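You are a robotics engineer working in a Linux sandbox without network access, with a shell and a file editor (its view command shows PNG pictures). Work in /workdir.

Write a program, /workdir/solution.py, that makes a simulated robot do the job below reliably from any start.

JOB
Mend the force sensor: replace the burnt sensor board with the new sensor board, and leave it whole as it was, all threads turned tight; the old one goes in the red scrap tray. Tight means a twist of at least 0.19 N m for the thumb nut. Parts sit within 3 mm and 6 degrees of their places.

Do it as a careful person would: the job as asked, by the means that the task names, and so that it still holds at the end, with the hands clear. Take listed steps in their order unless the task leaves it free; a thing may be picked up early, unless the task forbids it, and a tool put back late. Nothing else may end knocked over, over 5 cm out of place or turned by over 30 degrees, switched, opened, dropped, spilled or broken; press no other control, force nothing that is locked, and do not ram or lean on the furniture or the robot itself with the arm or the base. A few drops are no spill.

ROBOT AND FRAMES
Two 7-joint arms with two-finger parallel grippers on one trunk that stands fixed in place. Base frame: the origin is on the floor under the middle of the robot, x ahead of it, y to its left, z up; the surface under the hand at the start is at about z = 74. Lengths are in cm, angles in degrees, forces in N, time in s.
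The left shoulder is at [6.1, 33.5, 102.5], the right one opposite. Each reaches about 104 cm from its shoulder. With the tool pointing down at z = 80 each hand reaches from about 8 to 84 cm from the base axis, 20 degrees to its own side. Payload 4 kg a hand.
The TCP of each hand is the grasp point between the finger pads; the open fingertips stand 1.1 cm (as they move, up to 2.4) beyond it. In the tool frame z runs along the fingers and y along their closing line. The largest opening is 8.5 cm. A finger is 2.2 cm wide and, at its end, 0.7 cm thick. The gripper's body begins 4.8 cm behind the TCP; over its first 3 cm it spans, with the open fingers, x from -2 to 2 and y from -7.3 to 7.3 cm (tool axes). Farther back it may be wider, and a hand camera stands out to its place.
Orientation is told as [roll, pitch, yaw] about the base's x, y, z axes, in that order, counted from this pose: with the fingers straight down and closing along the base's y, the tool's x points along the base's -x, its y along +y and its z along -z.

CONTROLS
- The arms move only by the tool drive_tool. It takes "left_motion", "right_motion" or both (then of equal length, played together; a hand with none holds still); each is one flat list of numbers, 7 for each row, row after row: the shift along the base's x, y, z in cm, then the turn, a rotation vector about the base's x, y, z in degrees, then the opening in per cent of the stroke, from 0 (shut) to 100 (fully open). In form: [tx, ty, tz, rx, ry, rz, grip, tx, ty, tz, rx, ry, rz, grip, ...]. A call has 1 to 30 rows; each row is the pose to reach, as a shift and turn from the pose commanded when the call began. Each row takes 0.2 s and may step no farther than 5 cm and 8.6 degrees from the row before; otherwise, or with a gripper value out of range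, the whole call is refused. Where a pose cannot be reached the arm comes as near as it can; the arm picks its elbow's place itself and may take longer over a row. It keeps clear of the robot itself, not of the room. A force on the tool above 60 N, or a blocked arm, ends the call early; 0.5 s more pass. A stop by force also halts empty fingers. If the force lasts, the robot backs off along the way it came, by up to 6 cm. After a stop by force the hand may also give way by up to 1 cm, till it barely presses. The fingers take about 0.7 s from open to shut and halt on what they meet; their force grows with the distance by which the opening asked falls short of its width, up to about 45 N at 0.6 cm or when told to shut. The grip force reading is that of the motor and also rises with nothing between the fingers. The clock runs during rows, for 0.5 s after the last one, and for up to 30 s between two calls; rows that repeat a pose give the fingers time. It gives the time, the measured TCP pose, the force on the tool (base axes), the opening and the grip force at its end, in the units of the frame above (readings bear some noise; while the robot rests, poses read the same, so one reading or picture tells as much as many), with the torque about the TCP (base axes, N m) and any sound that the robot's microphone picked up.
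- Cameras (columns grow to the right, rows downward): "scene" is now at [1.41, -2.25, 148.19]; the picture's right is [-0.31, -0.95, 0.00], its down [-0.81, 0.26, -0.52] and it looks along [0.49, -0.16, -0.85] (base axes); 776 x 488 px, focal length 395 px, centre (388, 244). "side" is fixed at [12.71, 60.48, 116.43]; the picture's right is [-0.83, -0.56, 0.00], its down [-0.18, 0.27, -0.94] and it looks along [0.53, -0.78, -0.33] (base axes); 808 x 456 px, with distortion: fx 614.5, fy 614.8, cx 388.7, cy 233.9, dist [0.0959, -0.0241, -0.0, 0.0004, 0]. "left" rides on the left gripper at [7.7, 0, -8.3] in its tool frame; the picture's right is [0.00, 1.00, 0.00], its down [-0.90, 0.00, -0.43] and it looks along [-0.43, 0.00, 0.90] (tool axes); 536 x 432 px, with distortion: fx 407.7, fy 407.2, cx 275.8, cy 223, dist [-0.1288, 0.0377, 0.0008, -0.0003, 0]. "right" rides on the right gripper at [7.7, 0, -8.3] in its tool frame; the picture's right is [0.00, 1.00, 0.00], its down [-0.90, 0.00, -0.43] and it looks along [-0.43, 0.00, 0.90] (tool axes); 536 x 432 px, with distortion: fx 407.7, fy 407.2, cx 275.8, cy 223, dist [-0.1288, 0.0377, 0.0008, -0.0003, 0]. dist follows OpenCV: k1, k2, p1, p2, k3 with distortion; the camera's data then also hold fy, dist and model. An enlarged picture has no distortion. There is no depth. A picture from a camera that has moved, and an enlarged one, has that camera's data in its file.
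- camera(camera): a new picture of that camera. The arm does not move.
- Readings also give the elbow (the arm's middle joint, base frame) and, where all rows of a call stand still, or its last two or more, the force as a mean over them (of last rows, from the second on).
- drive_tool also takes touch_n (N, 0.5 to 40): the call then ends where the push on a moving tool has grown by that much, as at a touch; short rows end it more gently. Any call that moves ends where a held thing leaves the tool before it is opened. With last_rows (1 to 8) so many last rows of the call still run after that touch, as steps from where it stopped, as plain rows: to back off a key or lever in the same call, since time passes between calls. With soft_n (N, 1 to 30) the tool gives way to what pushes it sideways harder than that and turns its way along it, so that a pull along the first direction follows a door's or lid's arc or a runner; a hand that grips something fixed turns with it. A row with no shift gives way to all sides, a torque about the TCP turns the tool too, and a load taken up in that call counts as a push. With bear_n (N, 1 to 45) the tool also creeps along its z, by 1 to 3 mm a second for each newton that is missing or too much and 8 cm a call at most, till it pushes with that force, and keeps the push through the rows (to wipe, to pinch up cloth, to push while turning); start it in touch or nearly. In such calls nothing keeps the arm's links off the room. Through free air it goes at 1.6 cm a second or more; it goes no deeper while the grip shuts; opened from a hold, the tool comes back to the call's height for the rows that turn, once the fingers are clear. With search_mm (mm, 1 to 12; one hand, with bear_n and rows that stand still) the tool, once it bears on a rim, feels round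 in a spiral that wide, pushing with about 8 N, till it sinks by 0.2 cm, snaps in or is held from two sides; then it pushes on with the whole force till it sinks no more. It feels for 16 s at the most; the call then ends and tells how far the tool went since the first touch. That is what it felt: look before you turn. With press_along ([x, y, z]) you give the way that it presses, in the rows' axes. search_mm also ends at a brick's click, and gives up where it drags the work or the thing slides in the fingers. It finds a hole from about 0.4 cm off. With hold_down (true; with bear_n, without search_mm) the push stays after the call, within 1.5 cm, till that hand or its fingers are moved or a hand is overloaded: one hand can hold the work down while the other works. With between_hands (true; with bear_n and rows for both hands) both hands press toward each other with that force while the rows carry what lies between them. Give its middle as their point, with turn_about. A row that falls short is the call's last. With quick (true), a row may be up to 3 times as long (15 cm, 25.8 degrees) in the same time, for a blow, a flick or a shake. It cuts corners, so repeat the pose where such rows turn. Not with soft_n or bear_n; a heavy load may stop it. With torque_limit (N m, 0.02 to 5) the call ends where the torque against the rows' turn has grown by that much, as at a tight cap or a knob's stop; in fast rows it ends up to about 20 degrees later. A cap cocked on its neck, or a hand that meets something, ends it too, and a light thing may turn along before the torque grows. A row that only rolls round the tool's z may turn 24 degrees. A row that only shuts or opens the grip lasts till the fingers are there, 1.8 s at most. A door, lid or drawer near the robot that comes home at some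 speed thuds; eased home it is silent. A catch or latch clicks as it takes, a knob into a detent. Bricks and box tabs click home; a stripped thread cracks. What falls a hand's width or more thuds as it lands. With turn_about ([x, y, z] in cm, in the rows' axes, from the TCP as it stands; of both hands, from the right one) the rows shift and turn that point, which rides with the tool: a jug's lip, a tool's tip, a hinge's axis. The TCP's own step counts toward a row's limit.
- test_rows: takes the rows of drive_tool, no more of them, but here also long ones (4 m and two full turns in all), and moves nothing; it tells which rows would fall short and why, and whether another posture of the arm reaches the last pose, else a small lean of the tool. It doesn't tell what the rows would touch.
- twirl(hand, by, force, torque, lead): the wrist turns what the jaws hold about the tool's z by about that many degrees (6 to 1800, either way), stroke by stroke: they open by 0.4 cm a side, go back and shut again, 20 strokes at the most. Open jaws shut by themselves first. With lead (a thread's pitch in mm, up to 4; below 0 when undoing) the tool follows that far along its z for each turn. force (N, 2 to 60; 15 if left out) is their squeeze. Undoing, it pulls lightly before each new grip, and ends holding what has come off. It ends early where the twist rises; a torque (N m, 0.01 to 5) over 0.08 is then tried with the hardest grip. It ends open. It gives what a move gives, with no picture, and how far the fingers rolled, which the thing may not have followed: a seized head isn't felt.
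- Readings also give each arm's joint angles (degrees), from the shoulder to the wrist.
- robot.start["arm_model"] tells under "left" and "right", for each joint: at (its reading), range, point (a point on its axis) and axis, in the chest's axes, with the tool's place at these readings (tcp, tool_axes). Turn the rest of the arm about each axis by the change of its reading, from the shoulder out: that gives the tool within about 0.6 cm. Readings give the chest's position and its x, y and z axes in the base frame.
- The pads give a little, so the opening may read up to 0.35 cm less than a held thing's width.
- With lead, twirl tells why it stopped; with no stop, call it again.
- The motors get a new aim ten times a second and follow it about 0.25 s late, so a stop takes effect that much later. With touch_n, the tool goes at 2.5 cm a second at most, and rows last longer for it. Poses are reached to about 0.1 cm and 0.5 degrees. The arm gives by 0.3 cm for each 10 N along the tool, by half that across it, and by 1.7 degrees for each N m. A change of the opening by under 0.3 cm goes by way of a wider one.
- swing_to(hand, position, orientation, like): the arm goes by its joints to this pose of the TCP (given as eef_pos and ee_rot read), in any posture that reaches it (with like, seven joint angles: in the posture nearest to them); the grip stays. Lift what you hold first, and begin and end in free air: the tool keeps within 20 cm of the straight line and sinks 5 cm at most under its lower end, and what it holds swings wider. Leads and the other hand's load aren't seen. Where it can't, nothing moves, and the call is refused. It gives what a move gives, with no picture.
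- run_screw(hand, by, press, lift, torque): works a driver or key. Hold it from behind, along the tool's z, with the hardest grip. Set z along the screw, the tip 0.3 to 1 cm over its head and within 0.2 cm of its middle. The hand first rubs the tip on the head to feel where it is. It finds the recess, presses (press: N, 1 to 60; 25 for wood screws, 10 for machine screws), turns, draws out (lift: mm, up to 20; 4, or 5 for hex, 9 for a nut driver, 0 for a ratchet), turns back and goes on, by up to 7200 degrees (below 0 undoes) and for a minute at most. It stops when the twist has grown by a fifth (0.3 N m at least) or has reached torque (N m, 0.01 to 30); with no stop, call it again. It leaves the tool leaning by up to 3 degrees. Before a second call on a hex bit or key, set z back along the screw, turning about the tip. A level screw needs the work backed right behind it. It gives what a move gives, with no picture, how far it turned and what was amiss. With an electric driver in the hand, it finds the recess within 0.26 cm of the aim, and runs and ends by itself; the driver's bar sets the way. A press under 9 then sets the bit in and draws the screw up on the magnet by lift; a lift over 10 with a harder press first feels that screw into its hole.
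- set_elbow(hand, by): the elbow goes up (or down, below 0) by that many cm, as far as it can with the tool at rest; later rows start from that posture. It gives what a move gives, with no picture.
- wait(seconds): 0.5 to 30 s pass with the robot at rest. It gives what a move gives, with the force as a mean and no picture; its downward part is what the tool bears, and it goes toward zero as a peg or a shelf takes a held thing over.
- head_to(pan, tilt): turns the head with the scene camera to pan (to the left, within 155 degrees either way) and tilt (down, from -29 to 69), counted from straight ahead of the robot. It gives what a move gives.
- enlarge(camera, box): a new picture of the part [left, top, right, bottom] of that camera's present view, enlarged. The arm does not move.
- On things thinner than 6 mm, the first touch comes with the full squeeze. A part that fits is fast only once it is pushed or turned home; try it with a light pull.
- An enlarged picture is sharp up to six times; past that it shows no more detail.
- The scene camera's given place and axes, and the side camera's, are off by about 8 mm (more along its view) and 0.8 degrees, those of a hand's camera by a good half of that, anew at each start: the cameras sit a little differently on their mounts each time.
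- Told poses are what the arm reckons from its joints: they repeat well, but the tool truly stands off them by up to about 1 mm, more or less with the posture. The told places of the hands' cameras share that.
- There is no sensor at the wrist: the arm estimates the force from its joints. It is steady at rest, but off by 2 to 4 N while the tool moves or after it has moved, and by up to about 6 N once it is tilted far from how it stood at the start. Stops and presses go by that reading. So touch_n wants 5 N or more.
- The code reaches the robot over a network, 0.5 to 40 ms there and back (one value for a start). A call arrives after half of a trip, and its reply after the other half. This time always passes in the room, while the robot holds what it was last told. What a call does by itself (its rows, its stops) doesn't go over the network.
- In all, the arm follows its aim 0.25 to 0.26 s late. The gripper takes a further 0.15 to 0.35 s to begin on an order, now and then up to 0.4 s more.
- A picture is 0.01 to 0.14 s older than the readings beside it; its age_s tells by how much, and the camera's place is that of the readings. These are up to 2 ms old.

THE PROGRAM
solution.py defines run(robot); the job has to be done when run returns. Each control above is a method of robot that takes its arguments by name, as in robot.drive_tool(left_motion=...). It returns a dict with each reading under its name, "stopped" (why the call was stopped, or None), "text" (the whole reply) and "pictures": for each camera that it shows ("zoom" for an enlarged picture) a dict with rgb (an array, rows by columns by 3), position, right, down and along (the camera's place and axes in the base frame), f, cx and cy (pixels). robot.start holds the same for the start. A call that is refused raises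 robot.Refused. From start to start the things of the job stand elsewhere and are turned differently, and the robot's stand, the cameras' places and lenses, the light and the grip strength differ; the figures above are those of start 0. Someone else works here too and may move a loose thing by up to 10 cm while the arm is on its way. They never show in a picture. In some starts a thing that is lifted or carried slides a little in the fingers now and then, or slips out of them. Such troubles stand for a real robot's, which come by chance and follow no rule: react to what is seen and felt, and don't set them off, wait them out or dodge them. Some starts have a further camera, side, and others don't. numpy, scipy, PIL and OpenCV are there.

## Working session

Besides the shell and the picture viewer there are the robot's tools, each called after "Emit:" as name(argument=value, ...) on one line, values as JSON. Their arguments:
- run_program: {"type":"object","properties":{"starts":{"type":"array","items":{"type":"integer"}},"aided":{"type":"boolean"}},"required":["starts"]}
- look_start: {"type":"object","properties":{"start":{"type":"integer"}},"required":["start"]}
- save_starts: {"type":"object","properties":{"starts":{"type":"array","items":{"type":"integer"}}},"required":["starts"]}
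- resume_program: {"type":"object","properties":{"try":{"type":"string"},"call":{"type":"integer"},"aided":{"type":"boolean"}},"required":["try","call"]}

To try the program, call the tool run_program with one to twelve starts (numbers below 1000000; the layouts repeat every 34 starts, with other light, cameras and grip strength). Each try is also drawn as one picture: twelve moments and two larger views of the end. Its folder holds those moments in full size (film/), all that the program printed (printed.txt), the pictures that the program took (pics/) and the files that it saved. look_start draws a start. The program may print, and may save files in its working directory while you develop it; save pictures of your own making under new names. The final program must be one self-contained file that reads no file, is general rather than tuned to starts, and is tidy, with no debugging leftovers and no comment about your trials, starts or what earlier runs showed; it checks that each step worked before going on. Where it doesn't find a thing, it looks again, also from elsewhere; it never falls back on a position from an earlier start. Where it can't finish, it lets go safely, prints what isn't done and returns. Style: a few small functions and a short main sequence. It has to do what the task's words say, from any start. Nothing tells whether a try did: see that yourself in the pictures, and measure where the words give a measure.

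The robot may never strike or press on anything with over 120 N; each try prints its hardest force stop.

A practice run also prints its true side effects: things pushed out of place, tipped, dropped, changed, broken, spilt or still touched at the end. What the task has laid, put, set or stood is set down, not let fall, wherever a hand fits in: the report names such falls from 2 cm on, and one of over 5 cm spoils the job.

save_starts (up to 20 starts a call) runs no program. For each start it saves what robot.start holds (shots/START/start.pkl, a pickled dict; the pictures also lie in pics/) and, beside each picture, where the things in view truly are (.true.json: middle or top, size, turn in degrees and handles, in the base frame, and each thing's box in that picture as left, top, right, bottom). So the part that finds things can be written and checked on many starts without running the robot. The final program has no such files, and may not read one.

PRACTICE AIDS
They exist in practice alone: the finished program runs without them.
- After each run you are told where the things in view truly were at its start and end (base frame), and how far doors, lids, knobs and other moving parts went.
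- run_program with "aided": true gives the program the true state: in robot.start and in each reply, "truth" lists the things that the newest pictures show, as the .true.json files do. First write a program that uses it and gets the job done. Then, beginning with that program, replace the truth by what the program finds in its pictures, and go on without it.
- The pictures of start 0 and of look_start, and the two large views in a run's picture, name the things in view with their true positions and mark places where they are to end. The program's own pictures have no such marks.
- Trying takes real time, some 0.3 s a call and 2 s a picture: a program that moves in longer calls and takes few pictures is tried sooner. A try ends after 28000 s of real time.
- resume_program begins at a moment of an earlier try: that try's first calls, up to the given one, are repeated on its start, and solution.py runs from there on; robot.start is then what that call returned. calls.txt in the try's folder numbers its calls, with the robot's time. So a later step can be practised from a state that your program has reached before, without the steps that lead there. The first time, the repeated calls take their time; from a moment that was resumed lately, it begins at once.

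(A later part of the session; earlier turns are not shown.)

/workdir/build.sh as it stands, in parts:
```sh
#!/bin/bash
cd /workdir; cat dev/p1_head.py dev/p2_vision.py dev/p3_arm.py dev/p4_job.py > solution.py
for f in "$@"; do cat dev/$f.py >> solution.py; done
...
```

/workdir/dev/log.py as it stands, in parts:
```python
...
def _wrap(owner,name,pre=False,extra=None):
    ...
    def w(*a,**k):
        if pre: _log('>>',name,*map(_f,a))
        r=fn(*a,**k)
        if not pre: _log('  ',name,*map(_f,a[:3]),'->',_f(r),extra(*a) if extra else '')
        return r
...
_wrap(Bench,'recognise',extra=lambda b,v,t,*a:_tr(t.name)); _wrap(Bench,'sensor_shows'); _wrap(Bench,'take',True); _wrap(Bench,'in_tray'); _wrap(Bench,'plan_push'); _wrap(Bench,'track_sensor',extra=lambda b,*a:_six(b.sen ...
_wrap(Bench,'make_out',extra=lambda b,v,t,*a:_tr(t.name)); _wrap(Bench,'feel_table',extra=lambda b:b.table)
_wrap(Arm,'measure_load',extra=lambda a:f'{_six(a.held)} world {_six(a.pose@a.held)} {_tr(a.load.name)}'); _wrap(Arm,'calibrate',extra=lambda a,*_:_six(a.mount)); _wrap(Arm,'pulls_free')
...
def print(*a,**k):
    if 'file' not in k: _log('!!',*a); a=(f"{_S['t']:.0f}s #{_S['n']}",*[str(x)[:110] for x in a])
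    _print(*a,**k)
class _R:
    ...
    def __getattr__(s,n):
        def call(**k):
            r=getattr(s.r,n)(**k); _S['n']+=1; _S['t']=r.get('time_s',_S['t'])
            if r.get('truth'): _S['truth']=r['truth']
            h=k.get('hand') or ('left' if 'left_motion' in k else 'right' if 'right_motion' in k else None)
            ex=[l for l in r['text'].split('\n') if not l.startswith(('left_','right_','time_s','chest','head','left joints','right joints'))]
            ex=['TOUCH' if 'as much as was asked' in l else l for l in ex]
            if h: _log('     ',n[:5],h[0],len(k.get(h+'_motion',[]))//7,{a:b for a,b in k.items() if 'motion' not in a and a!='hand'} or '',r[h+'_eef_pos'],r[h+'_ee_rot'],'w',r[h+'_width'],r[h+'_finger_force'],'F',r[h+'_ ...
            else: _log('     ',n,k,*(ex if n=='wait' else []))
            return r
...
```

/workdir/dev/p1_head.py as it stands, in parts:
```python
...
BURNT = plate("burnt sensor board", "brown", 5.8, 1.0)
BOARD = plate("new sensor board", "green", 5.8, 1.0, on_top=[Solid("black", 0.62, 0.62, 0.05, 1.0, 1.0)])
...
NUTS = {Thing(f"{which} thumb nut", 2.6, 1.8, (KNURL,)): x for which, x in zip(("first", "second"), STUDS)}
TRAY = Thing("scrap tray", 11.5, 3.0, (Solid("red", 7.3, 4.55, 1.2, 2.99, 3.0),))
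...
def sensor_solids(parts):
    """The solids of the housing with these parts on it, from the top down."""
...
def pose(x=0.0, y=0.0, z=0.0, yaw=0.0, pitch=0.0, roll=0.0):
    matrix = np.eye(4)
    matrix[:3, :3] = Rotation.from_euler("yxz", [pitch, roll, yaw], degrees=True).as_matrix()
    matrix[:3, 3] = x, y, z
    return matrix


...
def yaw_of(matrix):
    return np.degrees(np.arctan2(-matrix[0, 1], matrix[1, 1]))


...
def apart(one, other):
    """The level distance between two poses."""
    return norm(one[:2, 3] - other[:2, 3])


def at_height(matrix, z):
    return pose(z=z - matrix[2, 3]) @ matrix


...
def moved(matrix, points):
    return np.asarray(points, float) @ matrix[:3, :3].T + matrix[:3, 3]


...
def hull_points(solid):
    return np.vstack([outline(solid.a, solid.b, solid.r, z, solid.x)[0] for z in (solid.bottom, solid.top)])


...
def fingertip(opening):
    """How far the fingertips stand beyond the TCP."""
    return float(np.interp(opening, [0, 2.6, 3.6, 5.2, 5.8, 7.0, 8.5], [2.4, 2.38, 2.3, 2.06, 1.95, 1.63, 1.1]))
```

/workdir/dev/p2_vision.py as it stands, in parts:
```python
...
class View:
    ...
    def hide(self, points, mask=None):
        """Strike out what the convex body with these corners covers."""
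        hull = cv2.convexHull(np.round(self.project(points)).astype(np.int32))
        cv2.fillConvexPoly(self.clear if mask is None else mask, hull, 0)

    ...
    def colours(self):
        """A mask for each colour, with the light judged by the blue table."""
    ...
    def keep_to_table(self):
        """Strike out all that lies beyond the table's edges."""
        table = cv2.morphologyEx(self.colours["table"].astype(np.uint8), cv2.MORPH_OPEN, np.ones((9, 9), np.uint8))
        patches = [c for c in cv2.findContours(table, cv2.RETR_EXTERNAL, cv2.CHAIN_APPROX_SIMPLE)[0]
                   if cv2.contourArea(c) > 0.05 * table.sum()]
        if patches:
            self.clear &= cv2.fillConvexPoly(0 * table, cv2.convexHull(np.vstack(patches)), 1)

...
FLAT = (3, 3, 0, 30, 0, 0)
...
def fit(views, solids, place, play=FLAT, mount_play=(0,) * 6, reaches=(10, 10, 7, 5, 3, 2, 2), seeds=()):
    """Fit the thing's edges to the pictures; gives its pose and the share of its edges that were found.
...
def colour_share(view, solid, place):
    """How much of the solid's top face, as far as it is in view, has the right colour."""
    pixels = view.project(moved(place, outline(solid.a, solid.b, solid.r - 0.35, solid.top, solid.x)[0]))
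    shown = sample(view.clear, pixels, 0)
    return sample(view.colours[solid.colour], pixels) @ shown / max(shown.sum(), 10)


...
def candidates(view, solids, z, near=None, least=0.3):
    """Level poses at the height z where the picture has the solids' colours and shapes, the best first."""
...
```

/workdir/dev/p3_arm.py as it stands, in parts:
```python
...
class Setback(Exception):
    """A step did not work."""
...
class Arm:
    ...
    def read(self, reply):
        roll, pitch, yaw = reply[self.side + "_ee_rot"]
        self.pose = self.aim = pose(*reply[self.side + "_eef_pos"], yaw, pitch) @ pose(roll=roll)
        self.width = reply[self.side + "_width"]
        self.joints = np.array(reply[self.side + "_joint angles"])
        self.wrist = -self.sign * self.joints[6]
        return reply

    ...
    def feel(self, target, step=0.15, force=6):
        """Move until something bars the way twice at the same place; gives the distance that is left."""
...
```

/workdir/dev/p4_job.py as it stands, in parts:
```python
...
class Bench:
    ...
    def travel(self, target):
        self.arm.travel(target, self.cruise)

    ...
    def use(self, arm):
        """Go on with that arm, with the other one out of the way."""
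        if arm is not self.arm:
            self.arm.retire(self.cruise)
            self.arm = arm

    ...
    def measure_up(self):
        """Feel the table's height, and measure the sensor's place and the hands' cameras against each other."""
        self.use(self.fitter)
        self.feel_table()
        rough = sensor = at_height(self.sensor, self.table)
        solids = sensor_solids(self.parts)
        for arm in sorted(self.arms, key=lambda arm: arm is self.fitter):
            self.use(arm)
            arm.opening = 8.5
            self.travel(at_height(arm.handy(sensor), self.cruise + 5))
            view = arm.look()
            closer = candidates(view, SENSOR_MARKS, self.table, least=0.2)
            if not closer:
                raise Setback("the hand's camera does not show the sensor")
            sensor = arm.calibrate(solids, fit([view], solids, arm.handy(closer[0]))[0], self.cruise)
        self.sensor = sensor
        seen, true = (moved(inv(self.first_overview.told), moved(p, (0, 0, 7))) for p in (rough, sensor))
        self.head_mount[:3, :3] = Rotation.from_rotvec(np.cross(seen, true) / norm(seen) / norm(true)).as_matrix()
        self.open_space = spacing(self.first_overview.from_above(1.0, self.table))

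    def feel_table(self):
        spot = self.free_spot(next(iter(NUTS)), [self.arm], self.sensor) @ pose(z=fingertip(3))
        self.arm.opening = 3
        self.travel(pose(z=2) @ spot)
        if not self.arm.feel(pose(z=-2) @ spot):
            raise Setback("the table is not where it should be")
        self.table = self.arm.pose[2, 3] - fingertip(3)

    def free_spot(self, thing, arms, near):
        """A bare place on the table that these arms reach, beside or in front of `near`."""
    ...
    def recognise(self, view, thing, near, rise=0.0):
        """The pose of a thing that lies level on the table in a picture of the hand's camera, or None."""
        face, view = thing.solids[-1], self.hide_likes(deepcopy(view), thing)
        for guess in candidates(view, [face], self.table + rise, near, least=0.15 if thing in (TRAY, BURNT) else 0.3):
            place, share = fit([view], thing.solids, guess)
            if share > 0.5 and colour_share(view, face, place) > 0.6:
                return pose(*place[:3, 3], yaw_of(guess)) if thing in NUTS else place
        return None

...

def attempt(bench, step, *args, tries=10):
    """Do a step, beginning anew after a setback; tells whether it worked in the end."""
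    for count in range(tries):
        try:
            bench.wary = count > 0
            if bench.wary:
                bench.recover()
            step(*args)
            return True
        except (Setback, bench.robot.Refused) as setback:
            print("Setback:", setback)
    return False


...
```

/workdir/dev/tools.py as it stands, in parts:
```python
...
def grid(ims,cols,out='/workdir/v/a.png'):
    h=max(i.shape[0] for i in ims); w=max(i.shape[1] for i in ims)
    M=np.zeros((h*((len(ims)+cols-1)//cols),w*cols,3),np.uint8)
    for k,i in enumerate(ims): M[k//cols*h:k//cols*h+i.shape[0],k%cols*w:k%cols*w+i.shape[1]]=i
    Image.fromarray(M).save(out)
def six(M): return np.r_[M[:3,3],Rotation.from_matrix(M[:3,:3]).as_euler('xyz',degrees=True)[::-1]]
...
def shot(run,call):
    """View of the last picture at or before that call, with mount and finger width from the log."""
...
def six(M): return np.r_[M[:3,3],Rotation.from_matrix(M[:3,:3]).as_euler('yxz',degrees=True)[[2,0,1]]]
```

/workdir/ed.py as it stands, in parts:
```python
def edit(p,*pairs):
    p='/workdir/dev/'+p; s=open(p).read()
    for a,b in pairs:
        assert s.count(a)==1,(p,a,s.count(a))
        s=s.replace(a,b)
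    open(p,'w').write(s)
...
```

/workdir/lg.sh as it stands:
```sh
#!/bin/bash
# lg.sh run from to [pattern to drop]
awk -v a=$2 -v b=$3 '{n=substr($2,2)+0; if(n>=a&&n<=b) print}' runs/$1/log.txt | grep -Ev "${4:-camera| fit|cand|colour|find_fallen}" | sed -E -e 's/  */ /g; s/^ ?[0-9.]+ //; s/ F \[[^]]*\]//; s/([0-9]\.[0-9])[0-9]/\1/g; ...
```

View /workdir/v/a.png

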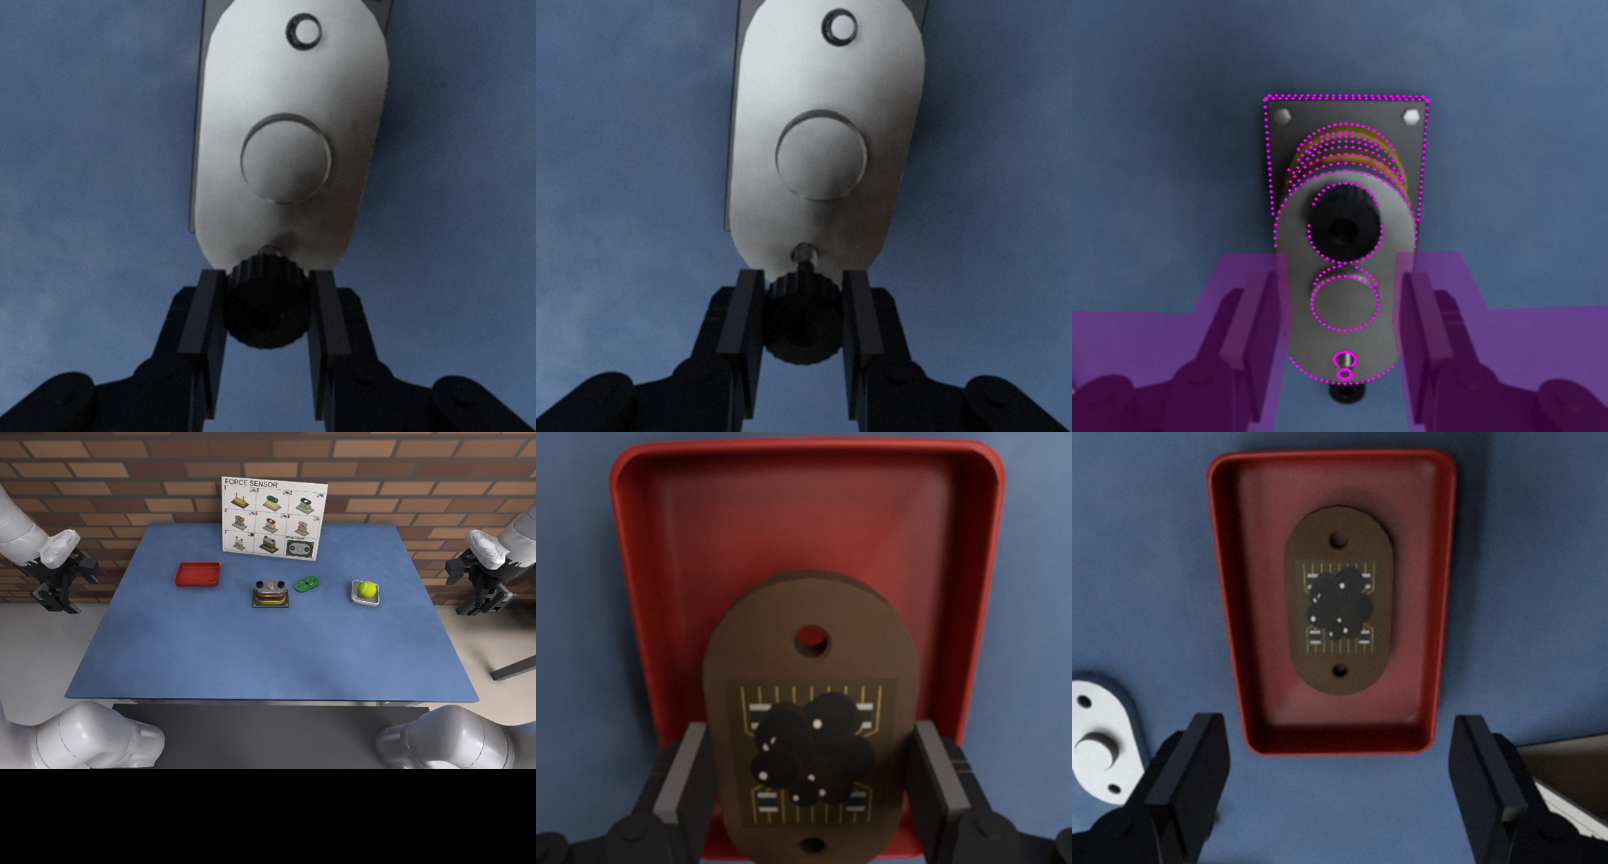

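```bash
cd /workdir && cat > /tmp/b.py <<'EOF'
exec(open('dev/tools.py').read())
import os
for run in sorted(glob.glob('runs/025*')+glob.glob('runs/018*')):
    run=run.split('/')[1]; out=[]
    L=open(f'runs/{run}/log.txt').read().split('\n')
    for i,l in enumerate(L):
        if re.search(r'recognise +scrap tray',l):
            n=int(re.match(r' *[\d.]+ #(\d+)',l)[1]); v=shot(run,n)
            ws=[re.search(r' w ([\d.]+) ([\d.]+)',x) for x in L[:i]]; w=[x for x in ws if x][-1]
            if float(w[2])>20: v.hide(moved(v.hand@pose(z=-2.17),hull_points(BURNT.solids[-1]._replace(r=3.2))))
            c=candidates(v,TRAY.solids,74,None,0.15)[0]
            r=[fit([v],TRAY.solids,c,p) for p in (FLAT,(3,3,.3,30,0,0),(3,3,.3,30,1,1))]
            out.append(' '.join(f'{s:.2f}' for _,s in r)+f' z{r[1][0][2,3]-74:+.2f} d{apart(r[0][0],r[2][0]):.2f}')
    print(run[4:],' | '.join(out))
v=shot('025_start27',5); v.keep_to_table()
print([six(c) for c in candidates(v,TRAY.solids,74)])
m=v.colours['red']; grid([cv2.resize(v.raw[150:260,220:360],None,fx=4,fy=4),cv2.resize(np.dstack([m*255,v.colours['table']*100,v.clear*60]).astype(np.uint8)[150:260,220:360],None,fx=4,fy=4)],2)
EOF
python3 /tmp/b.py
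```

```text
start10 0.76 1.00 1.00 z-0.23 d0.10 | 1.00 1.00 1.00 z-0.06 d0.01
start11 0.78 0.84 0.86 z+0.27 d0.29 | 0.72 0.73 0.94 z-0.37 d0.08
start12 
start13 0.95 0.94 0.95 z-0.06 d0.04 | 0.74 0.99 0.97 z-0.42 d0.13
start15 0.96 1.00 1.00 z-0.11 d0.03 | 0.96 1.00 1.00 z-0.12 d0.02
start16 1.00 1.00 1.00 z-0.05 d0.01 | 0.94 0.82 0.90 z-0.45 d0.06 | 1.00 0.92 0.95 z-0.27 d0.22 | 0.98 0.91 0.92 z-0.46 d0.09
start17 0.92 0.94 0.92 z+0.06 d0.03 | 1.00 1.00 1.00 z+0.03 d0.01
start19 0.97 0.98 0.99 z-0.36 d0.16 | 0.86 0.90 0.91 z-0.31 d0.11 | 0.96 0.98 0.96 z-0.38 d0.13
start3 0.99 0.99 0.99 z-0.02 d0.01 | 1.00 1.00 1.00 z-0.06 d0.00 | 0.99 0.99 0.97 z-0.01 d0.04
start6 1.00 1.00 1.00 z-0.01 d0.01 | 0.92 1.00 1.00 z-0.10 d0.04
start8 1.00 1.00 1.00 z+0.01 d0.01 | 0.70 1.00 1.00 z+0.22 d0.08 | 0.71 0.75 0.95 z-0.18 d0.07
start9 0.78 1.00 1.00 z-0.22 d0.09 | 0.57 0.99 1.00 z-0.29 d0.12
start27 
start28 0.72 0.97 0.97 z-0.37 d0.08 | 0.53 0.91 0.88 z-0.19 d0.13 | 0.72 0.98 0.97 z-0.29 d0.11 | 1.00 0.91 0.95 z-0.21 d0.11 | 1.00 1.00 1.00 z-0.05 d0.00
start29 0.73 0.94 0.97 z-0.20 d0.06 | 1.00 1.00 1.00 z-0.04 d0.04 | 0.97 1.00 1.00 z-0.06 d0.03
start30 0.98 0.98 0.99 z-0.42 d0.14 | 0.99 1.00 1.00 z-0.03 d0.01 | 1.00 0.96 0.95 z-0.39 d0.07 | 1.00 0.98 0.95 z-0.20 d0.11 | 0.99 0.99 0.99 z-0.40 d0.12
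start31 1.00 1.00 1.00 z-0.05 d0.01 | 0.53 0.92 0.94 z-0.23 d0.33 | 0.50 0.94 0.94 z-0.45 d0.19 | 1.00 0.71 0.95 z-0.02 d0.18 | 0.97 0.98 0.94 z-0.39 d0.07
start32 0.97 1.00 1.00 z-0.08 d0.03 | 0.66 1.00 1.00 z-0.12 d0.06 | 0.82 1.00 1.00 z-0.15 d0.04
start33 1.00 0.98 0.98 z-0.40 d0.32 | 0.84 0.84 0.82 z-0.05 d0.02 | 0.74 0.99 0.98 z-0.41 d0.12
start34 1.00 1.00 1.00 z-0.06 d0.02 | 1.00 1.00 1.00 z-0.04 d0.03 | 0.99 1.00 1.00 z+0.05 d0.05
[array([69.3, 26.8, 74. , 10. ,  0. ,  0. ])]
```

View /workdir/v/a.png

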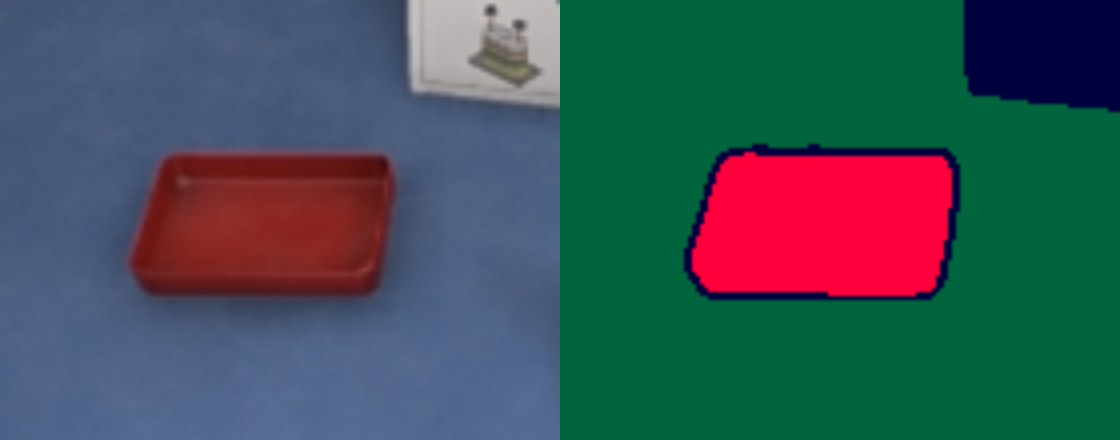

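```bash
cd /workdir && cat > /tmp/e.py <<'EOF'
from ed import *
edit('p4_job.py',
("""        self.use(self.fitter)
        self.feel_table()
        rough = sensor = at_height(self.sensor, self.table)
        solids = sensor_solids(self.parts)
        for arm in sorted(self.arms, key=lambda arm: arm is self.fitter):
""","""        arms = sorted(self.arms, key=lambda arm: arm is self.fitter)
        heights = [self.feel_table(arm) for arm in arms[::-1]]
        if np.ptp(heights) > 0.5:
            raise Setback("the hands feel the table at different heights")
        self.table = heights[0]
        rough = sensor = at_height(self.sensor, self.table)
        solids = sensor_solids(self.parts)
        for arm in arms:
"""),
("""    def feel_table(self):
        spot = self.free_spot(next(iter(NUTS)), [self.arm], self.sensor) @ pose(z=fingertip(3))
        self.arm.opening = 3
        self.travel(pose(z=2) @ spot)
        if not self.arm.feel(pose(z=-2) @ spot):
            raise Setback("the table is not where it should be")
        self.table = self.arm.pose[2, 3] - fingertip(3)
""","""    def feel_table(self, arm):
        self.use(arm)
        spot = self.free_spot(BOARD, [arm], pose(-12, 20 * arm.sign) @ self.sensor) @ pose(z=fingertip(3))
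        arm.opening = 3
        self.travel(pose(z=3) @ spot)
        if not arm.feel(pose(z=-3) @ spot):
            raise Setback("the table is not where it should be")
        return arm.pose[2, 3] - fingertip(3)
"""),
("""            place, share = fit([view], thing.solids, guess)
            if share > 0.5 and colour_share(view, face, place) > 0.6:
                return pose(*place[:3, 3], yaw_of(guess)) if thing in NUTS else place
""","""            place, share = fit([view], thing.solids, guess, (3, 3, 0.3, 30, 1, 1) if thing is TRAY else FLAT)
            if share > 0.5 and colour_share(view, face, place) > 0.6:
                return pose(*place[:2, 3], guess[2, 3], yaw_of(guess if thing in NUTS else place))
"""),
("def attempt(bench, step, *args, tries=10):","def attempt(bench, step, *args, tries=14):"))
edit('log.py',("_wrap(Bench,'feel_table',extra=lambda b:b.table)","_wrap(Bench,'feel_table')"),
("ex=['TOUCH' if 'as much as was asked' in l else l for l in ex]","ex=['TOUCH' if 'as much as was asked' in l else l for l in ex if 'stops so far' not in l]"))
EOF
PYTHONPATH=. python3 /tmp/e.py && ./build.sh log;  W=170 ./lg.sh 025_start30 345 400 "camera|cand|colour| fit|find_fallen" | sed 's/stops so far: 1 the hardest at 60 N//' | grep -v "w 8.[45]"; grep "#195 " runs/025_start30/log.txt
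```

```text
1358 solution.py
#345 drive l 1 [55.4 48.7 76.4] [0.1 7.8 -89.8] w 6.6 0.1 j [39 95 -49] 
#346 drive l 1 [55.4 48.7 79.8] [0.2 7.8 -89.7] w 6.6 0.1 j [41 94 -51] 
#346 >> pick new b
#348 recognise new b -> [55.4 49.1 73.9 90.1 0. 0. ] []
#349 drive l 3 [55.3 49.1 79.1] [-0.2 0.1 -89.9] w 7.0 0.3 j [36 91 -45] 
#350 recognise new b -> [55.4 49.0 73.9 90.1 0. 0. ] []
#350 >> take new b [55.4 49.0 73.9 90.1 0. 0. ] G(0.2 [ 55.4 49.0 76.1 -89.8 0. 0. ] 7.0)
#351 drive l 1 [55.4 49.0 78.1] [-0.2 0.2 -89.9] w 7.0 0.2 j [35 91 -45] 
#352 drive l 7 {'touch_n': 8} [55.4 49.0 76.1] [-0.2 0.1 -89.9] w 7.0 0.0 j [34 92 -44] 
#353 drive l 1 [55.4 48.9 76.1] [0.1 0.1 -89.9] w 5.8 43.8 j [34 92 -44] 
#354 drive l 6 {'touch_n': 20} [55.3 49.0 79.1] [0.1 0.1 -89.9] w 5.8 43.5 j [36 91 -44] 
#354 >> line_up [59.5 5.1 83.3 90.1 0. 0. ]
#355 drive l 28 [52.5 32.8 80.1] [-0.2 0.3 -155.4] w 1.1 2.1 j [20 102 -8]  stopped in row 11 (left hand): the held thing left the tool
#355 !! Setback: the new b slipped out of the fingers
#355 >> recover 
#356 wait {'seconds': 1} 
#357 drive l 5 [52.6 33.0 88.3] [-0.1 0.1 -155.1] w 0.0 35.6 j [23 97 -12] 
#358 drive l 14 [35.9 46.0 102.0] [-0.1 -0.1 89.6] w 0.0 35.5 j [8 107 115] 
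#358 >> put_on new b
#359 drive l 13 [59.6 6.2 88.3] [0.3 -0.3 90.3] w 0.0 35.1 j [-3 64 62] 
#360 track_sensor [new b] -> True [59.5 5.1 73.9 90.2 0. 0. ]
#360 sensor_shows [new b] -> False 
#360 >> fetch new b
#360 >> set_right new b
#361 drive l 13 [36.0 45.9 101.9] [0.0 0.0 90.0] w 0.0 35.4 j [7 107 114] 
#370 make_out [] new b -> [[53.4 33.9 74.9 28.6 10.4 2.1]0] []
#370 >> take new b [53.4 33.9 74.9 28.6 10.4 2.1] G(0.1 [ 53.8 34.1 77.1 -151.3 -10.4 -2.1] 7.0)
#371 drive l 12 [54.1 34.2 78.9] [-2.3 -10.5 -150.9] w 7.0 0.1 j [25 87 -7] 
#372 drive l 7 {'touch_n': 8} [53.8 34.1 77.1] [-2.3 -10.4 -150.9] w 7.0 0.1 j [25 88 -6] 
#373 drive l 1 [53.9 34.1 77.5] [-2.4 -10.2 -150.9] w 0.0 33.7 j [25 88 -7] 
#374 drive l 1 [53.9 34.1 77.5] [-2.4 -10.2 -151.0] w 7.0 0.0 j [25 88 -7] 
#374 !! Setback: the fingers missed the new b
#374 >> recover 
#375 wait {'seconds': 1} 
#376 drive l 6 [53.7 34.0 87.9] [-2.4 -10.1 -151.0] w 7.0 0.1 j [27 84 -10] 
#377 drive l 16 [35.9 46.1 102.0] [-0.2 0.0 90.1] w 7.0 0.1 j [9 107 115] 
#377 >> put_on new b
#378 drive l 13 [59.5 6.2 88.1] [0.2 -0.3 90.2] w 7.0 0.0 j [0 65 63] 
#379 track_sensor [new b] -> True [59.5 5.1 73.9 90.2 0. 0. ]
#379 sensor_shows [new b] -> False 
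#379 >> fetch new b
#379 >> set_right new b
#380 drive l 13 [36.1 45.9 101.9] [0.2 -0.2 90.2] w 7.0 0.1 j [8 107 114] 
#389 make_out [] new b -> [[57.9 38.5 73.8 25.8 0. 0. ]0] []
#389 >> pick new b
#391 recognise new b -> [57.8 38.5 73.9 25.8 0. 0. ] []
#391 recognise cross -> [48.6 37.8 73.9 90.5 0. 0. ] []
#392 drive l 3 [57.8 38.4 79.1] [-0.3 -0.1 -153.9] w 7.0 0.0 j [28 90 2] 
#393 recognise new b -> [57.9 38.4 73.9 25.7 0. 0. ] []
#393 >> take new b [57.9 38.4 73.9 25.7 0. 0. ] G(0.1 [ 57.9 38.4 76.1 -154.2 0. 0. ] 7.0)
#394 drive l 1 [57.9 38.4 78.1] [-0.3 0.0 -153.9] w 7.0 0.1 j [28 90 2] 
#395 drive l 7 {'touch_n': 8} [57.8 38.4 76.1] [0.2 -0.3 -154.4] w 7.0 0.1 j [26 91 4] 
#396 drive l 1 [57.9 38.4 76.2] [0.2 0.0 -154.4] w 5.8 43.5 j [26 91 4] 
#397 drive l 6 {'touch_n': 20} [57.8 38.4 79.2] [0.2 0.0 -154.4] w 5.8 43.2 j [29 90 3] 
#397 >> line_up [59.5 5.1 83.3 90.2 0. 0. ]
#398 drive l 19 [59.5 5.1 86.1] [0.1 0.5 90.3] w 5.8 43.9 j [2 66 64] 
#399 measure_load left -> True [ 0.0 -0.0 -2.1 0.0 0.2 -0.0] world [59.6 5.2 84.0 90.3 0.7 0.0] []
#400 drive l 2 [59.4 5.1 85.4] [0.2 -0.1 90.3] w 5.8 43.3 j [2 66 64] 
 425.6 #195       drive l 6 {'touch_n': 8} [39.77, 12.44, 77.35] [-0.1, 0.5, 90.4] w 3.11 0.1 F [0.0, 0.9, -0.1] j [0, 116, 60] stops so far: 1, the hardest at 60 N stopped in row 6 (left hand): the force on the tool passed its limit at 60 N (the readings are from after the stop); the commanded pose is now the measured one
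 425.6 #195 !! Setback: the spacer frame slipped out of the fingers
 425.6 #195 >> recover 
```

Emit:
run_program(starts=[27,35,36,37,38,39,40,41,42,43,44,45])

```text
start 27: the program ran to its end; ended at 963 s after 469 calls; force stops 0; side effects: none; picture: runs/026_start27/film.png
truly, at the start (base frame, cm): new sensor board middle [61.9, -14.7, 74.5], turned -62.0 degrees; spacer frame middle [54.5, 0.0, 78.5], turned -90.0 degrees; measuring cross middle [54.5, 0.0, 79.6], turned -90.0 degrees; dust seal middle [54.5, 0.0, 80.6], turned -90.0 degrees; tool plate middle [54.5, 0.0, 82.0], turned -90.0 degrees; thumb nut middle [54.5, 3.8, 83.0], turned -90.0 degrees; thumb nut middle [54.5, -3.8, 83.0], turned -90.0 degrees; burnt sensor board middle [54.5, 0.0, 77.5], turned -90.0 degrees; red scrap tray top [66.0, 30.0, 74.4], turned -90.0 degrees; tennis ball middle [56.7, -36.7, 77.7], turned -103.0 degrees; red scrap tray middle [66.0, 30.0, 75.5], turned -90.0 degrees; sensor housing middle [54.5, 0.0, 78.5], turned -90.0 degrees; white dish middle [56.7, -36.7, 75.2], turned -103.0 degrees
truly, at the end (base frame, cm): new sensor board middle [54.4, 0.0, 77.5], turned -89.0 degrees; spacer frame middle [54.4, 0.0, 78.5], turned -89.0 degrees; measuring cross middle [54.4, 0.0, 79.6], turned -89.0 degrees; dust seal middle [54.4, 0.0, 80.6], turned -90.0 degrees; tool plate middle [54.4, 0.0, 82.0], turned -90.0 degrees; thumb nut middle [54.4, 3.8, 83.0], turned 47.0 degrees; thumb nut middle [54.4, -3.8, 83.0], turned 91.0 degrees; burnt sensor board middle [66.1, 30.0, 74.9], turned -90.0 degrees; red scrap tray top [66.0, 30.0, 74.4], turned -90.0 degrees; tennis ball middle [56.7, -36.7, 77.7], turned -103.0 degrees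; white dish middle [56.7, -36.7, 75.2], turned -103.0 degrees; red scrap tray middle [66.0, 30.0, 75.5], turned -90.0 degrees
572s #294 Setback: the dust seal slipped out of the fingers
952s #467 The force sensor is mended.
real 1503

start 35: the program ran to its end; ended at 1099 s after 502 calls; force stops 0; side effects: none; picture: runs/026_start35/film.png
truly, at the start (base frame, cm): new sensor board middle [62.2, -21.7, 74.5], turned 172.0 degrees; spacer frame middle [69.5, -5.0, 78.5], turned -90.0 degrees; measuring cross middle [69.5, -5.0, 79.6], turned -90.0 degrees; dust seal middle [69.5, -5.0, 80.6], turned -90.0 degrees; tool plate middle [69.5, -5.0, 82.0], turned -90.0 degrees; thumb nut middle [69.5, -1.2, 83.0], turned -90.0 degrees; thumb nut middle [69.5, -8.8, 83.0], turned -90.0 degrees; burnt sensor board middle [69.5, -5.0, 77.5], turned -90.0 degrees; red scrap tray top [81.0, 25.0, 74.4], turned -90.0 degrees; red scrap tray middle [81.0, 25.0, 75.5], turned -90.0 degrees; sensor housing middle [69.5, -5.0, 78.5], turned -90.0 degrees; tennis ball middle [76.7, -38.5, 77.7], turned -116.0 degrees
truly, at the end (base frame, cm): new sensor board middle [69.6, -5.1, 77.5], turned -89.0 degrees; spacer frame middle [69.6, -5.1, 78.5], turned -89.0 degrees; measuring cross middle [69.6, -5.1, 79.6], turned -89.0 degrees; dust seal middle [69.6, -5.1, 80.6], turned -89.0 degrees; tool plate middle [69.6, -5.1, 82.0], turned -89.0 degrees; thumb nut middle [69.5, -1.3, 83.0], turned 116.0 degrees; thumb nut middle [69.6, -8.9, 83.0], turned -150.0 degrees; burnt sensor board middle [81.2, 25.0, 74.9], turned -90.0 degrees; red scrap tray top [81.0, 25.0, 74.4], turned -90.0 degrees
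36s #13 Setback: the hands feel the table at different heights
891s #420 Setback: the second thumb nut has shifted in the fingers
1092s #500 The force sensor is mended.
real 1588

start 36: the program ran to its end; ended at 1006 s after 473 calls; force stops 0; side effects: none; picture: runs/026_start36/film.png
truly, at the start (base frame, cm): new sensor board middle [63.2, -17.9, 74.5], turned 53.0 degrees; spacer frame middle [69.5, -5.0, 78.5], turned -90.0 degrees; measuring cross middle [69.5, -5.0, 79.6], turned -90.0 degrees; dust seal middle [69.5, -5.0, 80.6], turned -90.0 degrees; tool plate middle [69.5, -5.0, 82.0], turned -90.0 degrees; thumb nut middle [69.5, -1.2, 83.0], turned -90.0 degrees; thumb nut middle [69.5, -8.8, 83.0], turned -90.0 degrees; burnt sensor board middle [69.5, -5.0, 77.5], turned -90.0 degrees; red scrap tray top [81.0, 25.0, 74.4], turned -90.0 degrees; sensor housing middle [69.5, -5.0, 78.5], turned -90.0 degrees; red scrap tray middle [81.0, 25.0, 75.5], turned -90.0 degrees
truly, at the end (base frame, cm): new sensor board middle [69.4, -5.0, 77.5], turned 90.0 degrees; spacer frame middle [69.4, -5.1, 78.5], turned -90.0 degrees; measuring cross middle [69.4, -5.1, 79.6], turned -90.0 degrees; dust seal middle [69.4, -5.0, 80.6], turned -90.0 degrees; tool plate middle [69.4, -5.1, 82.0], turned -89.0 degrees; thumb nut middle [69.4, -1.2, 83.0], turned 139.0 degrees; thumb nut middle [69.4, -8.8, 83.0], turned 140.0 degrees; burnt sensor board middle [81.0, 25.0, 74.9], turned -90.0 degrees; red scrap tray top [81.0, 25.0, 74.4], turned -90.0 degrees
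599s #297 Setback: the fingers missed the dust seal
1000s #471 The force sensor is mended.
real 1584

start 37: the program ran to its end; ended at 1054 s after 504 calls; force stops 0; side effects: none; picture: runs/026_start37/film.png
truly, at the start (base frame, cm): new sensor board middle [51.2, -23.6, 74.5], turned -80.0 degrees; spacer frame middle [54.5, 5.0, 78.5], turned -90.0 degrees; measuring cross middle [54.5, 5.0, 79.6], turned -90.0 degrees; dust seal middle [54.5, 5.0, 80.6], turned -90.0 degrees; tool plate middle [54.5, 5.0, 82.0], turned -90.0 degrees; thumb nut middle [54.5, 8.8, 83.0], turned -90.0 degrees; thumb nut middle [54.5, 1.2, 83.0], turned -90.0 degrees; burnt sensor board middle [54.5, 5.0, 77.5], turned -90.0 degrees; red scrap tray top [66.0, 35.0, 74.4], turned -90.0 degrees; tennis ball middle [63.6, -26.7, 77.7], turned -58.0 degrees; white dish middle [63.6, -26.7, 75.2], turned -58.0 degrees; red scrap tray middle [66.0, 35.0, 75.5], turned -90.0 degrees; sensor housing middle [54.5, 5.0, 78.5], turned -90.0 degrees; leaflet middle [87.7, -5.2, 87.3], turned -91.0 degrees
truly, at the end (base frame, cm): new sensor board middle [54.7, 5.0, 77.5], turned -90.0 degrees; spacer frame middle [54.7, 5.0, 78.5], turned -90.0 degrees; measuring cross middle [54.7, 5.0, 79.6], turned 90.0 degrees; dust seal middle [54.7, 5.0, 80.6], turned -90.0 degrees; tool plate middle [54.7, 4.9, 82.0], turned -90.0 degrees; thumb nut middle [54.7, 8.8, 83.0], turned 69.0 degrees; thumb nut middle [54.7, 1.2, 83.0], turned 175.0 degrees; burnt sensor board middle [66.1, 35.1, 74.9], turned 90.0 degrees; red scrap tray top [66.0, 35.0, 74.4], turned -90.0 degrees; tennis ball middle [63.6, -26.7, 77.7], turned -58.0 degrees; red scrap tray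 middle [66.0, 35.0, 75.5], turned -90.0 degrees; white dish middle [63.6, -26.7, 75.2], turned -58.0 degrees
396s #186 Setback: the measuring cross slipped out of the fingers
423s #201 Setback: the fingers missed the measuring cross
1051s #503 The force sensor is mended.
real 1530

start 38: the program ran to its end; ended at 1085 s after 535 calls; force stops 0; side effects: none; picture: runs/026_start38/film.png
truly, at the start (base frame, cm): new sensor board middle [54.0, -32.3, 74.5], turned 100.0 degrees; spacer frame middle [59.5, -10.0, 78.5], turned -90.0 degrees; measuring cross middle [59.5, -10.0, 79.6], turned -90.0 degrees; dust seal middle [59.5, -10.0, 80.6], turned -90.0 degrees; tool plate middle [59.5, -10.0, 82.0], turned -90.0 degrees; thumb nut middle [59.5, -6.2, 83.0], turned -90.0 degrees; thumb nut middle [59.5, -13.8, 83.0], turned -90.0 degrees; burnt sensor board middle [59.5, -10.0, 77.5], turned -90.0 degrees; red scrap tray top [71.0, 20.0, 74.4], turned -90.0 degrees; sensor housing middle [59.5, -10.0, 78.5], turned -90.0 degrees; tennis ball middle [62.6, -49.3, 77.7], turned -66.0 degrees; white dish middle [62.6, -49.3, 75.2], turned -66.0 degrees; red scrap tray middle [71.0, 20.0, 75.5], turned -90.0 degrees; leaflet middle [82.5, -14.2, 87.3], turned -88.0 degrees
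truly, at the end (base frame, cm): new sensor board middle [59.7, -10.0, 77.5], turned 89.0 degrees; spacer frame middle [59.7, -10.0, 78.5], turned -91.0 degrees; measuring cross middle [59.7, -10.0, 79.6], turned -90.0 degrees; dust seal middle [59.7, -10.0, 80.6], turned 89.0 degrees; tool plate middle [59.7, -10.0, 82.0], turned -91.0 degrees; thumb nut middle [59.7, -6.2, 83.0], turned -162.0 degrees; thumb nut middle [59.6, -13.8, 83.0], turned 173.0 degrees; burnt sensor board middle [71.1, 20.0, 74.9], turned -90.0 degrees; red scrap tray top [71.0, 20.0, 74.4], turned -90.0 degrees; tennis ball middle [62.6, -49.3, 77.7], turned -66.0 degrees; white dish middle [62.6, -49.3, 75.2], turned -66.0 degrees
646s #332 Setback: the first thumb nut has shifted in the fingers
689s #360 Setback: the first thumb nut has shifted in the fingers
889s #450 Setback: the second thumb nut has shifted in the fingers
1077s #533 The force sensor is mended.
real 1559

start 39: the program ran to its end; ended at 1065 s after 497 calls; force stops 0; side effects: none; picture: runs/026_start39/film.png
truly, at the start (base frame, cm): new sensor board middle [64.9, -30.2, 74.5], turned 84.0 degrees; spacer frame middle [69.5, -5.0, 78.5], turned -90.0 degrees; measuring cross middle [69.5, -5.0, 79.6], turned -90.0 degrees; dust seal middle [69.5, -5.0, 80.6], turned -90.0 degrees; tool plate middle [69.5, -5.0, 82.0], turned -90.0 degrees; thumb nut middle [69.5, -1.2, 83.0], turned -90.0 degrees; thumb nut middle [69.5, -8.8, 83.0], turned -90.0 degrees; burnt sensor board middle [69.5, -5.0, 77.5], turned -90.0 degrees; red scrap tray top [81.0, 25.0, 74.4], turned -90.0 degrees; sensor housing middle [69.5, -5.0, 78.5], turned -90.0 degrees; red scrap tray middle [81.0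, 25.0, 75.5], turned -90.0 degrees
truly, at the end (base frame, cm): new sensor board middle [69.4, -5.0, 77.5], turned 90.0 degrees; spacer frame middle [69.4, -5.0, 78.5], turned -90.0 degrees; measuring cross middle [69.4, -5.0, 79.6], turned -90.0 degrees; dust seal middle [69.4, -5.0, 80.6], turned -90.0 degrees; tool plate middle [69.4, -5.0, 82.0], turned -90.0 degrees; thumb nut middle [69.4, -1.2, 83.0], turned 96.0 degrees; thumb nut middle [69.5, -8.8, 83.0], turned 81.0 degrees; burnt sensor board middle [81.2, 25.0, 74.9], turned -89.0 degrees; red scrap tray top [81.0, 25.0, 74.4], turned -90.0 degrees
411s #175 Setback: the dust seal slipped out of the fingers
577s #271 Setback: the new sensor board slipped out of the fingers
1058s #495 The force sensor is mended.
real 1629

start 40: the program ran to its end; ended at 1037 s after 496 calls; force stops 0; side effects: none; picture: runs/026_start40/film.png
truly, at the start (base frame, cm): new sensor board middle [62.2, -17.7, 74.5], turned 179.0 degrees; spacer frame middle [64.5, -5.0, 78.5], turned -90.0 degrees; measuring cross middle [64.5, -5.0, 79.6], turned -90.0 degrees; dust seal middle [64.5, -5.0, 80.6], turned -90.0 degrees; tool plate middle [64.5, -5.0, 82.0], turned -90.0 degrees; thumb nut middle [64.5, -1.2, 83.0], turned -90.0 degrees; thumb nut middle [64.5, -8.8, 83.0], turned -90.0 degrees; burnt sensor board middle [64.5, -5.0, 77.5], turned -90.0 degrees; red scrap tray top [76.0, 25.0, 74.4], turned -90.0 degrees; tennis ball middle [68.3, -35.2, 77.7], turned -78.0 degrees; white dish middle [68.3, -35.2, 75.2], turned -78.0 degrees; sensor housing middle [64.5, -5.0, 78.5], turned -90.0 degrees; red scrap tray middle [76.0, 25.0, 75.5], turned -90.0 degrees
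truly, at the end (base frame, cm): new sensor board middle [64.3, -5.0, 77.5], turned -89.0 degrees; spacer frame middle [64.3, -5.0, 78.5], turned -89.0 degrees; measuring cross middle [64.4, -5.0, 79.6], turned -89.0 degrees; dust seal middle [64.4, -5.0, 80.6], turned -89.0 degrees; tool plate middle [64.4, -5.0, 82.0], turned -89.0 degrees; thumb nut middle [64.3, -1.2, 83.0], turned 92.0 degrees; thumb nut middle [64.4, -8.8, 83.0], turned 124.0 degrees; burnt sensor board middle [76.0, 25.0, 74.9], turned -90.0 degrees; red scrap tray top [76.0, 25.0, 74.4], turned -90.0 degrees; tennis ball middle [68.3, -35.2, 77.7], turned -78.0 degrees; white dish middle [68.3, -35.2, 75.2], turned -78.0 degrees
519s #247 Setback: the new sensor board slipped out of the fingers
609s #304 Setback: the measuring cross slipped out of the fingers
1028s #494 The force sensor is mended.
real 1635

start 41: the program ran to its end; ended at 937 s after 447 calls; force stops 0; side effects: none; picture: runs/026_start41/film.png
truly, at the start (base frame, cm): new sensor board middle [46.1, -21.8, 74.5], turned -100.0 degrees; spacer frame middle [54.5, -10.0, 78.5], turned -90.0 degrees; measuring cross middle [54.5, -10.0, 79.6], turned -90.0 degrees; dust seal middle [54.5, -10.0, 80.6], turned -90.0 degrees; tool plate middle [54.5, -10.0, 82.0], turned -90.0 degrees; thumb nut middle [54.5, -6.2, 83.0], turned -90.0 degrees; thumb nut middle [54.5, -13.8, 83.0], turned -90.0 degrees; burnt sensor board middle [54.5, -10.0, 77.5], turned -90.0 degrees; red scrap tray top [66.0, 20.0, 74.4], turned -90.0 degrees; tennis ball middle [56.5, -46.2, 77.7], turned -107.0 degrees; white dish middle [56.5, -46.2, 75.2], turned -107.0 degrees; sensor housing middle [54.5, -10.0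, 78.5], turned -90.0 degrees; leaflet middle [76.3, -14.2, 87.3], turned -83.0 degrees; red scrap tray middle [66.0, 20.0, 75.5], turned -90.0 degrees
truly, at the end (base frame, cm): new sensor board middle [54.4, -10.0, 77.5], turned -90.0 degrees; spacer frame middle [54.4, -10.0, 78.5], turned -90.0 degrees; measuring cross middle [54.4, -10.0, 79.6], turned -90.0 degrees; dust seal middle [54.4, -10.0, 80.6], turned 89.0 degrees; tool plate middle [54.4, -10.0, 82.0], turned -90.0 degrees; thumb nut middle [54.4, -6.2, 83.0], turned 32.0 degrees; thumb nut middle [54.3, -13.8, 83.0], turned 106.0 degrees; burnt sensor board middle [66.1, 19.9, 74.9], turned -90.0 degrees; red scrap tray top [66.0, 20.0, 74.4], turned -90.0 degrees; tennis ball middle [56.5, -46.2, 77.7], turned -107.0 degrees; white dish middle [56.5, -46.2, 75.2], turned -107.0 degrees
929s #445 The force sensor is mended.
real 1463

start 42: the program ran to its end; ended at 964 s after 444 calls; force stops 0; side effects: none; picture: runs/026_start42/film.png
truly, at the start (base frame, cm): new sensor board middle [72.8, -18.8, 74.5], turned -71.0 degrees; spacer frame middle [64.5, 0.0, 78.5], turned -90.0 degrees; measuring cross middle [64.5, 0.0, 79.6], turned -90.0 degrees; dust seal middle [64.5, 0.0, 80.6], turned -90.0 degrees; tool plate middle [64.5, 0.0, 82.0], turned -90.0 degrees; thumb nut middle [64.5, 3.8, 83.0], turned -90.0 degrees; thumb nut middle [64.5, -3.8, 83.0], turned -90.0 degrees; burnt sensor board middle [64.5, 0.0, 77.5], turned -90.0 degrees; red scrap tray top [76.0, 30.0, 74.4], turned -90.0 degrees; sensor housing middle [64.5, 0.0, 78.5], turned -90.0 degrees; tennis ball middle [67.4, -40.4, 77.7], turned -79.0 degrees
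truly, at the end (base frame, cm): new sensor board middle [64.6, 0.1, 77.5], turned -90.0 degrees; spacer frame middle [64.6, 0.1, 78.5], turned -90.0 degrees; measuring cross middle [64.6, 0.1, 79.6], turned -90.0 degrees; dust seal middle [64.6, 0.1, 80.6], turned -90.0 degrees; tool plate middle [64.6, 0.1, 82.0], turned -90.0 degrees; thumb nut middle [64.6, 3.8, 83.0], turned 62.0 degrees; thumb nut middle [64.6, -3.8, 83.0], turned 87.0 degrees; burnt sensor board middle [76.0, 30.1, 74.9], turned -90.0 degrees; red scrap tray top [76.0, 30.0, 74.4], turned -90.0 degrees; tennis ball middle [67.4, -40.4, 77.7], turned -79.0 degrees; white dish middle [67.4, -40.4, 75.2], turned -79.0 degrees
956s #442 The force sensor is mended.
real 1530

start 43: the program ran to its end; ended at 973 s after 454 calls; force stops 0; side effects: none; picture: runs/026_start43/film.png
truly, at the start (base frame, cm): new sensor board middle [54.5, -21.6, 74.5], turned -43.0 degrees; spacer frame middle [59.5, -10.0, 78.5], turned -90.0 degrees; measuring cross middle [59.5, -10.0, 79.6], turned -90.0 degrees; dust seal middle [59.5, -10.0, 80.6], turned -90.0 degrees; tool plate middle [59.5, -10.0, 82.0], turned -90.0 degrees; thumb nut middle [59.5, -6.2, 83.0], turned -90.0 degrees; thumb nut middle [59.5, -13.8, 83.0], turned -90.0 degrees; burnt sensor board middle [59.5, -10.0, 77.5], turned -90.0 degrees; red scrap tray top [71.0, 20.0, 74.4], turned -90.0 degrees; sensor housing middle [59.5, -10.0, 78.5], turned -90.0 degrees; red scrap tray middle [71.0, 20.0, 75.5], turned -90.0 degrees
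truly, at the end (base frame, cm): new sensor board middle [59.4, -9.9, 77.5], turned -90.0 degrees; spacer frame middle [59.4, -9.9, 78.5], turned 90.0 degrees; measuring cross middle [59.4, -9.9, 79.6], turned 90.0 degrees; dust seal middle [59.4, -10.0, 80.6], turned -90.0 degrees; tool plate middle [59.4, -9.9, 82.0], turned -90.0 degrees; thumb nut middle [59.4, -6.1, 83.0], turned 102.0 degrees; thumb nut middle [59.4, -13.7, 83.0], turned 163.0 degrees; burnt sensor board middle [71.0, 19.9, 74.9], turned -90.0 degrees; red scrap tray top [71.0, 20.0, 74.4], turned -90.0 degrees; tennis ball middle [62.1, -47.1, 77.7], turned -81.0 degrees; white dish middle [62.1, -47.1, 75.2], turned -81.0 degrees
964s #452 The force sensor is mended.
real 1466

start 44: the program ran to its end; ended at 1004 s after 452 calls; force stops 0; side effects: none; picture: runs/026_start44/film.png
truly, at the start (base frame, cm): new sensor board middle [60.6, -12.7, 74.5], turned 132.0 degrees; spacer frame middle [69.5, -5.0, 78.5], turned -90.0 degrees; measuring cross middle [69.5, -5.0, 79.6], turned -90.0 degrees; dust seal middle [69.5, -5.0, 80.6], turned -90.0 degrees; tool plate middle [69.5, -5.0, 82.0], turned -90.0 degrees; thumb nut middle [69.5, -1.2, 83.0], turned -90.0 degrees; thumb nut middle [69.5, -8.8, 83.0], turned -90.0 degrees; burnt sensor board middle [69.5, -5.0, 77.5], turned -90.0 degrees; red scrap tray top [81.0, 25.0, 74.4], turned -90.0 degrees; sensor housing middle [69.5, -5.0, 78.5], turned -90.0 degrees; tennis ball middle [74.6, -38.2, 77.7], turned -117.0 degrees; red scrap tray middle [81.0, 25.0, 75.5], turned -90.0 degrees; white dish middle [74.6, -38.2, 75.2], turned -117.0 degrees
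truly, at the end (base frame, cm): new sensor board middle [69.5, -5.0, 77.5], turned 90.0 degrees; spacer frame middle [69.5, -5.0, 78.5], turned -90.0 degrees; measuring cross middle [69.5, -5.0, 79.6], turned -90.0 degrees; dust seal middle [69.5, -5.0, 80.6], turned -90.0 degrees; tool plate middle [69.5, -5.0, 82.0], turned -90.0 degrees; thumb nut middle [69.5, -1.2, 83.0], turned 120.0 degrees; thumb nut middle [69.5, -8.8, 83.0], turned 145.0 degrees; burnt sensor board middle [81.0, 25.0, 74.9], turned -90.0 degrees; red scrap tray top [81.0, 25.0, 74.4], turned -90.0 degrees
997s #450 The force sensor is mended.
real 1520

start 45: the program ran to its end; ended at 1026 s after 481 calls; force stops 0; side effects: none; picture: runs/026_start45/film.png
truly, at the start (base frame, cm): new sensor board middle [67.0, -15.0, 74.5], turned -32.0 degrees; spacer frame middle [64.5, 0.0, 78.5], turned -90.0 degrees; measuring cross middle [64.5, 0.0, 79.6], turned -90.0 degrees; dust seal middle [64.5, 0.0, 80.6], turned -90.0 degrees; tool plate middle [64.5, 0.0, 82.0], turned -90.0 degrees; thumb nut middle [64.5, 3.8, 83.0], turned -90.0 degrees; thumb nut middle [64.5, -3.8, 83.0], turned -90.0 degrees; burnt sensor board middle [64.5, 0.0, 77.5], turned -90.0 degrees; red scrap tray top [76.0, 30.0, 74.4], turned -90.0 degrees; tennis ball middle [72.9, -36.3, 77.7], turned -95.0 degrees; sensor housing middle [64.5, 0.0, 78.5], turned -90.0 degrees; white dish middle [72.9, -36.3, 75.2], turned -95.0 degrees
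truly, at the end (base frame, cm): new sensor board middle [64.5, 0.0, 77.5], turned -90.0 degrees; spacer frame middle [64.5, -0.1, 78.5], turned -90.0 degrees; measuring cross middle [64.5, 0.0, 79.6], turned -90.0 degrees; dust seal middle [64.5, 0.0, 80.6], turned -90.0 degrees; tool plate middle [64.5, -0.1, 82.0], turned -90.0 degrees; thumb nut middle [64.5, 3.8, 83.0], turned 128.0 degrees; thumb nut middle [64.5, -3.8, 83.0], turned 148.0 degrees; burnt sensor board middle [76.2, 30.1, 74.9], turned -91.0 degrees; red scrap tray top [76.0, 30.0, 74.4], turned -90.0 degrees
375s #164 Setback: the tool plate slipped out of the fingers
1017s #479 The force sensor is mended.
real 1576
```

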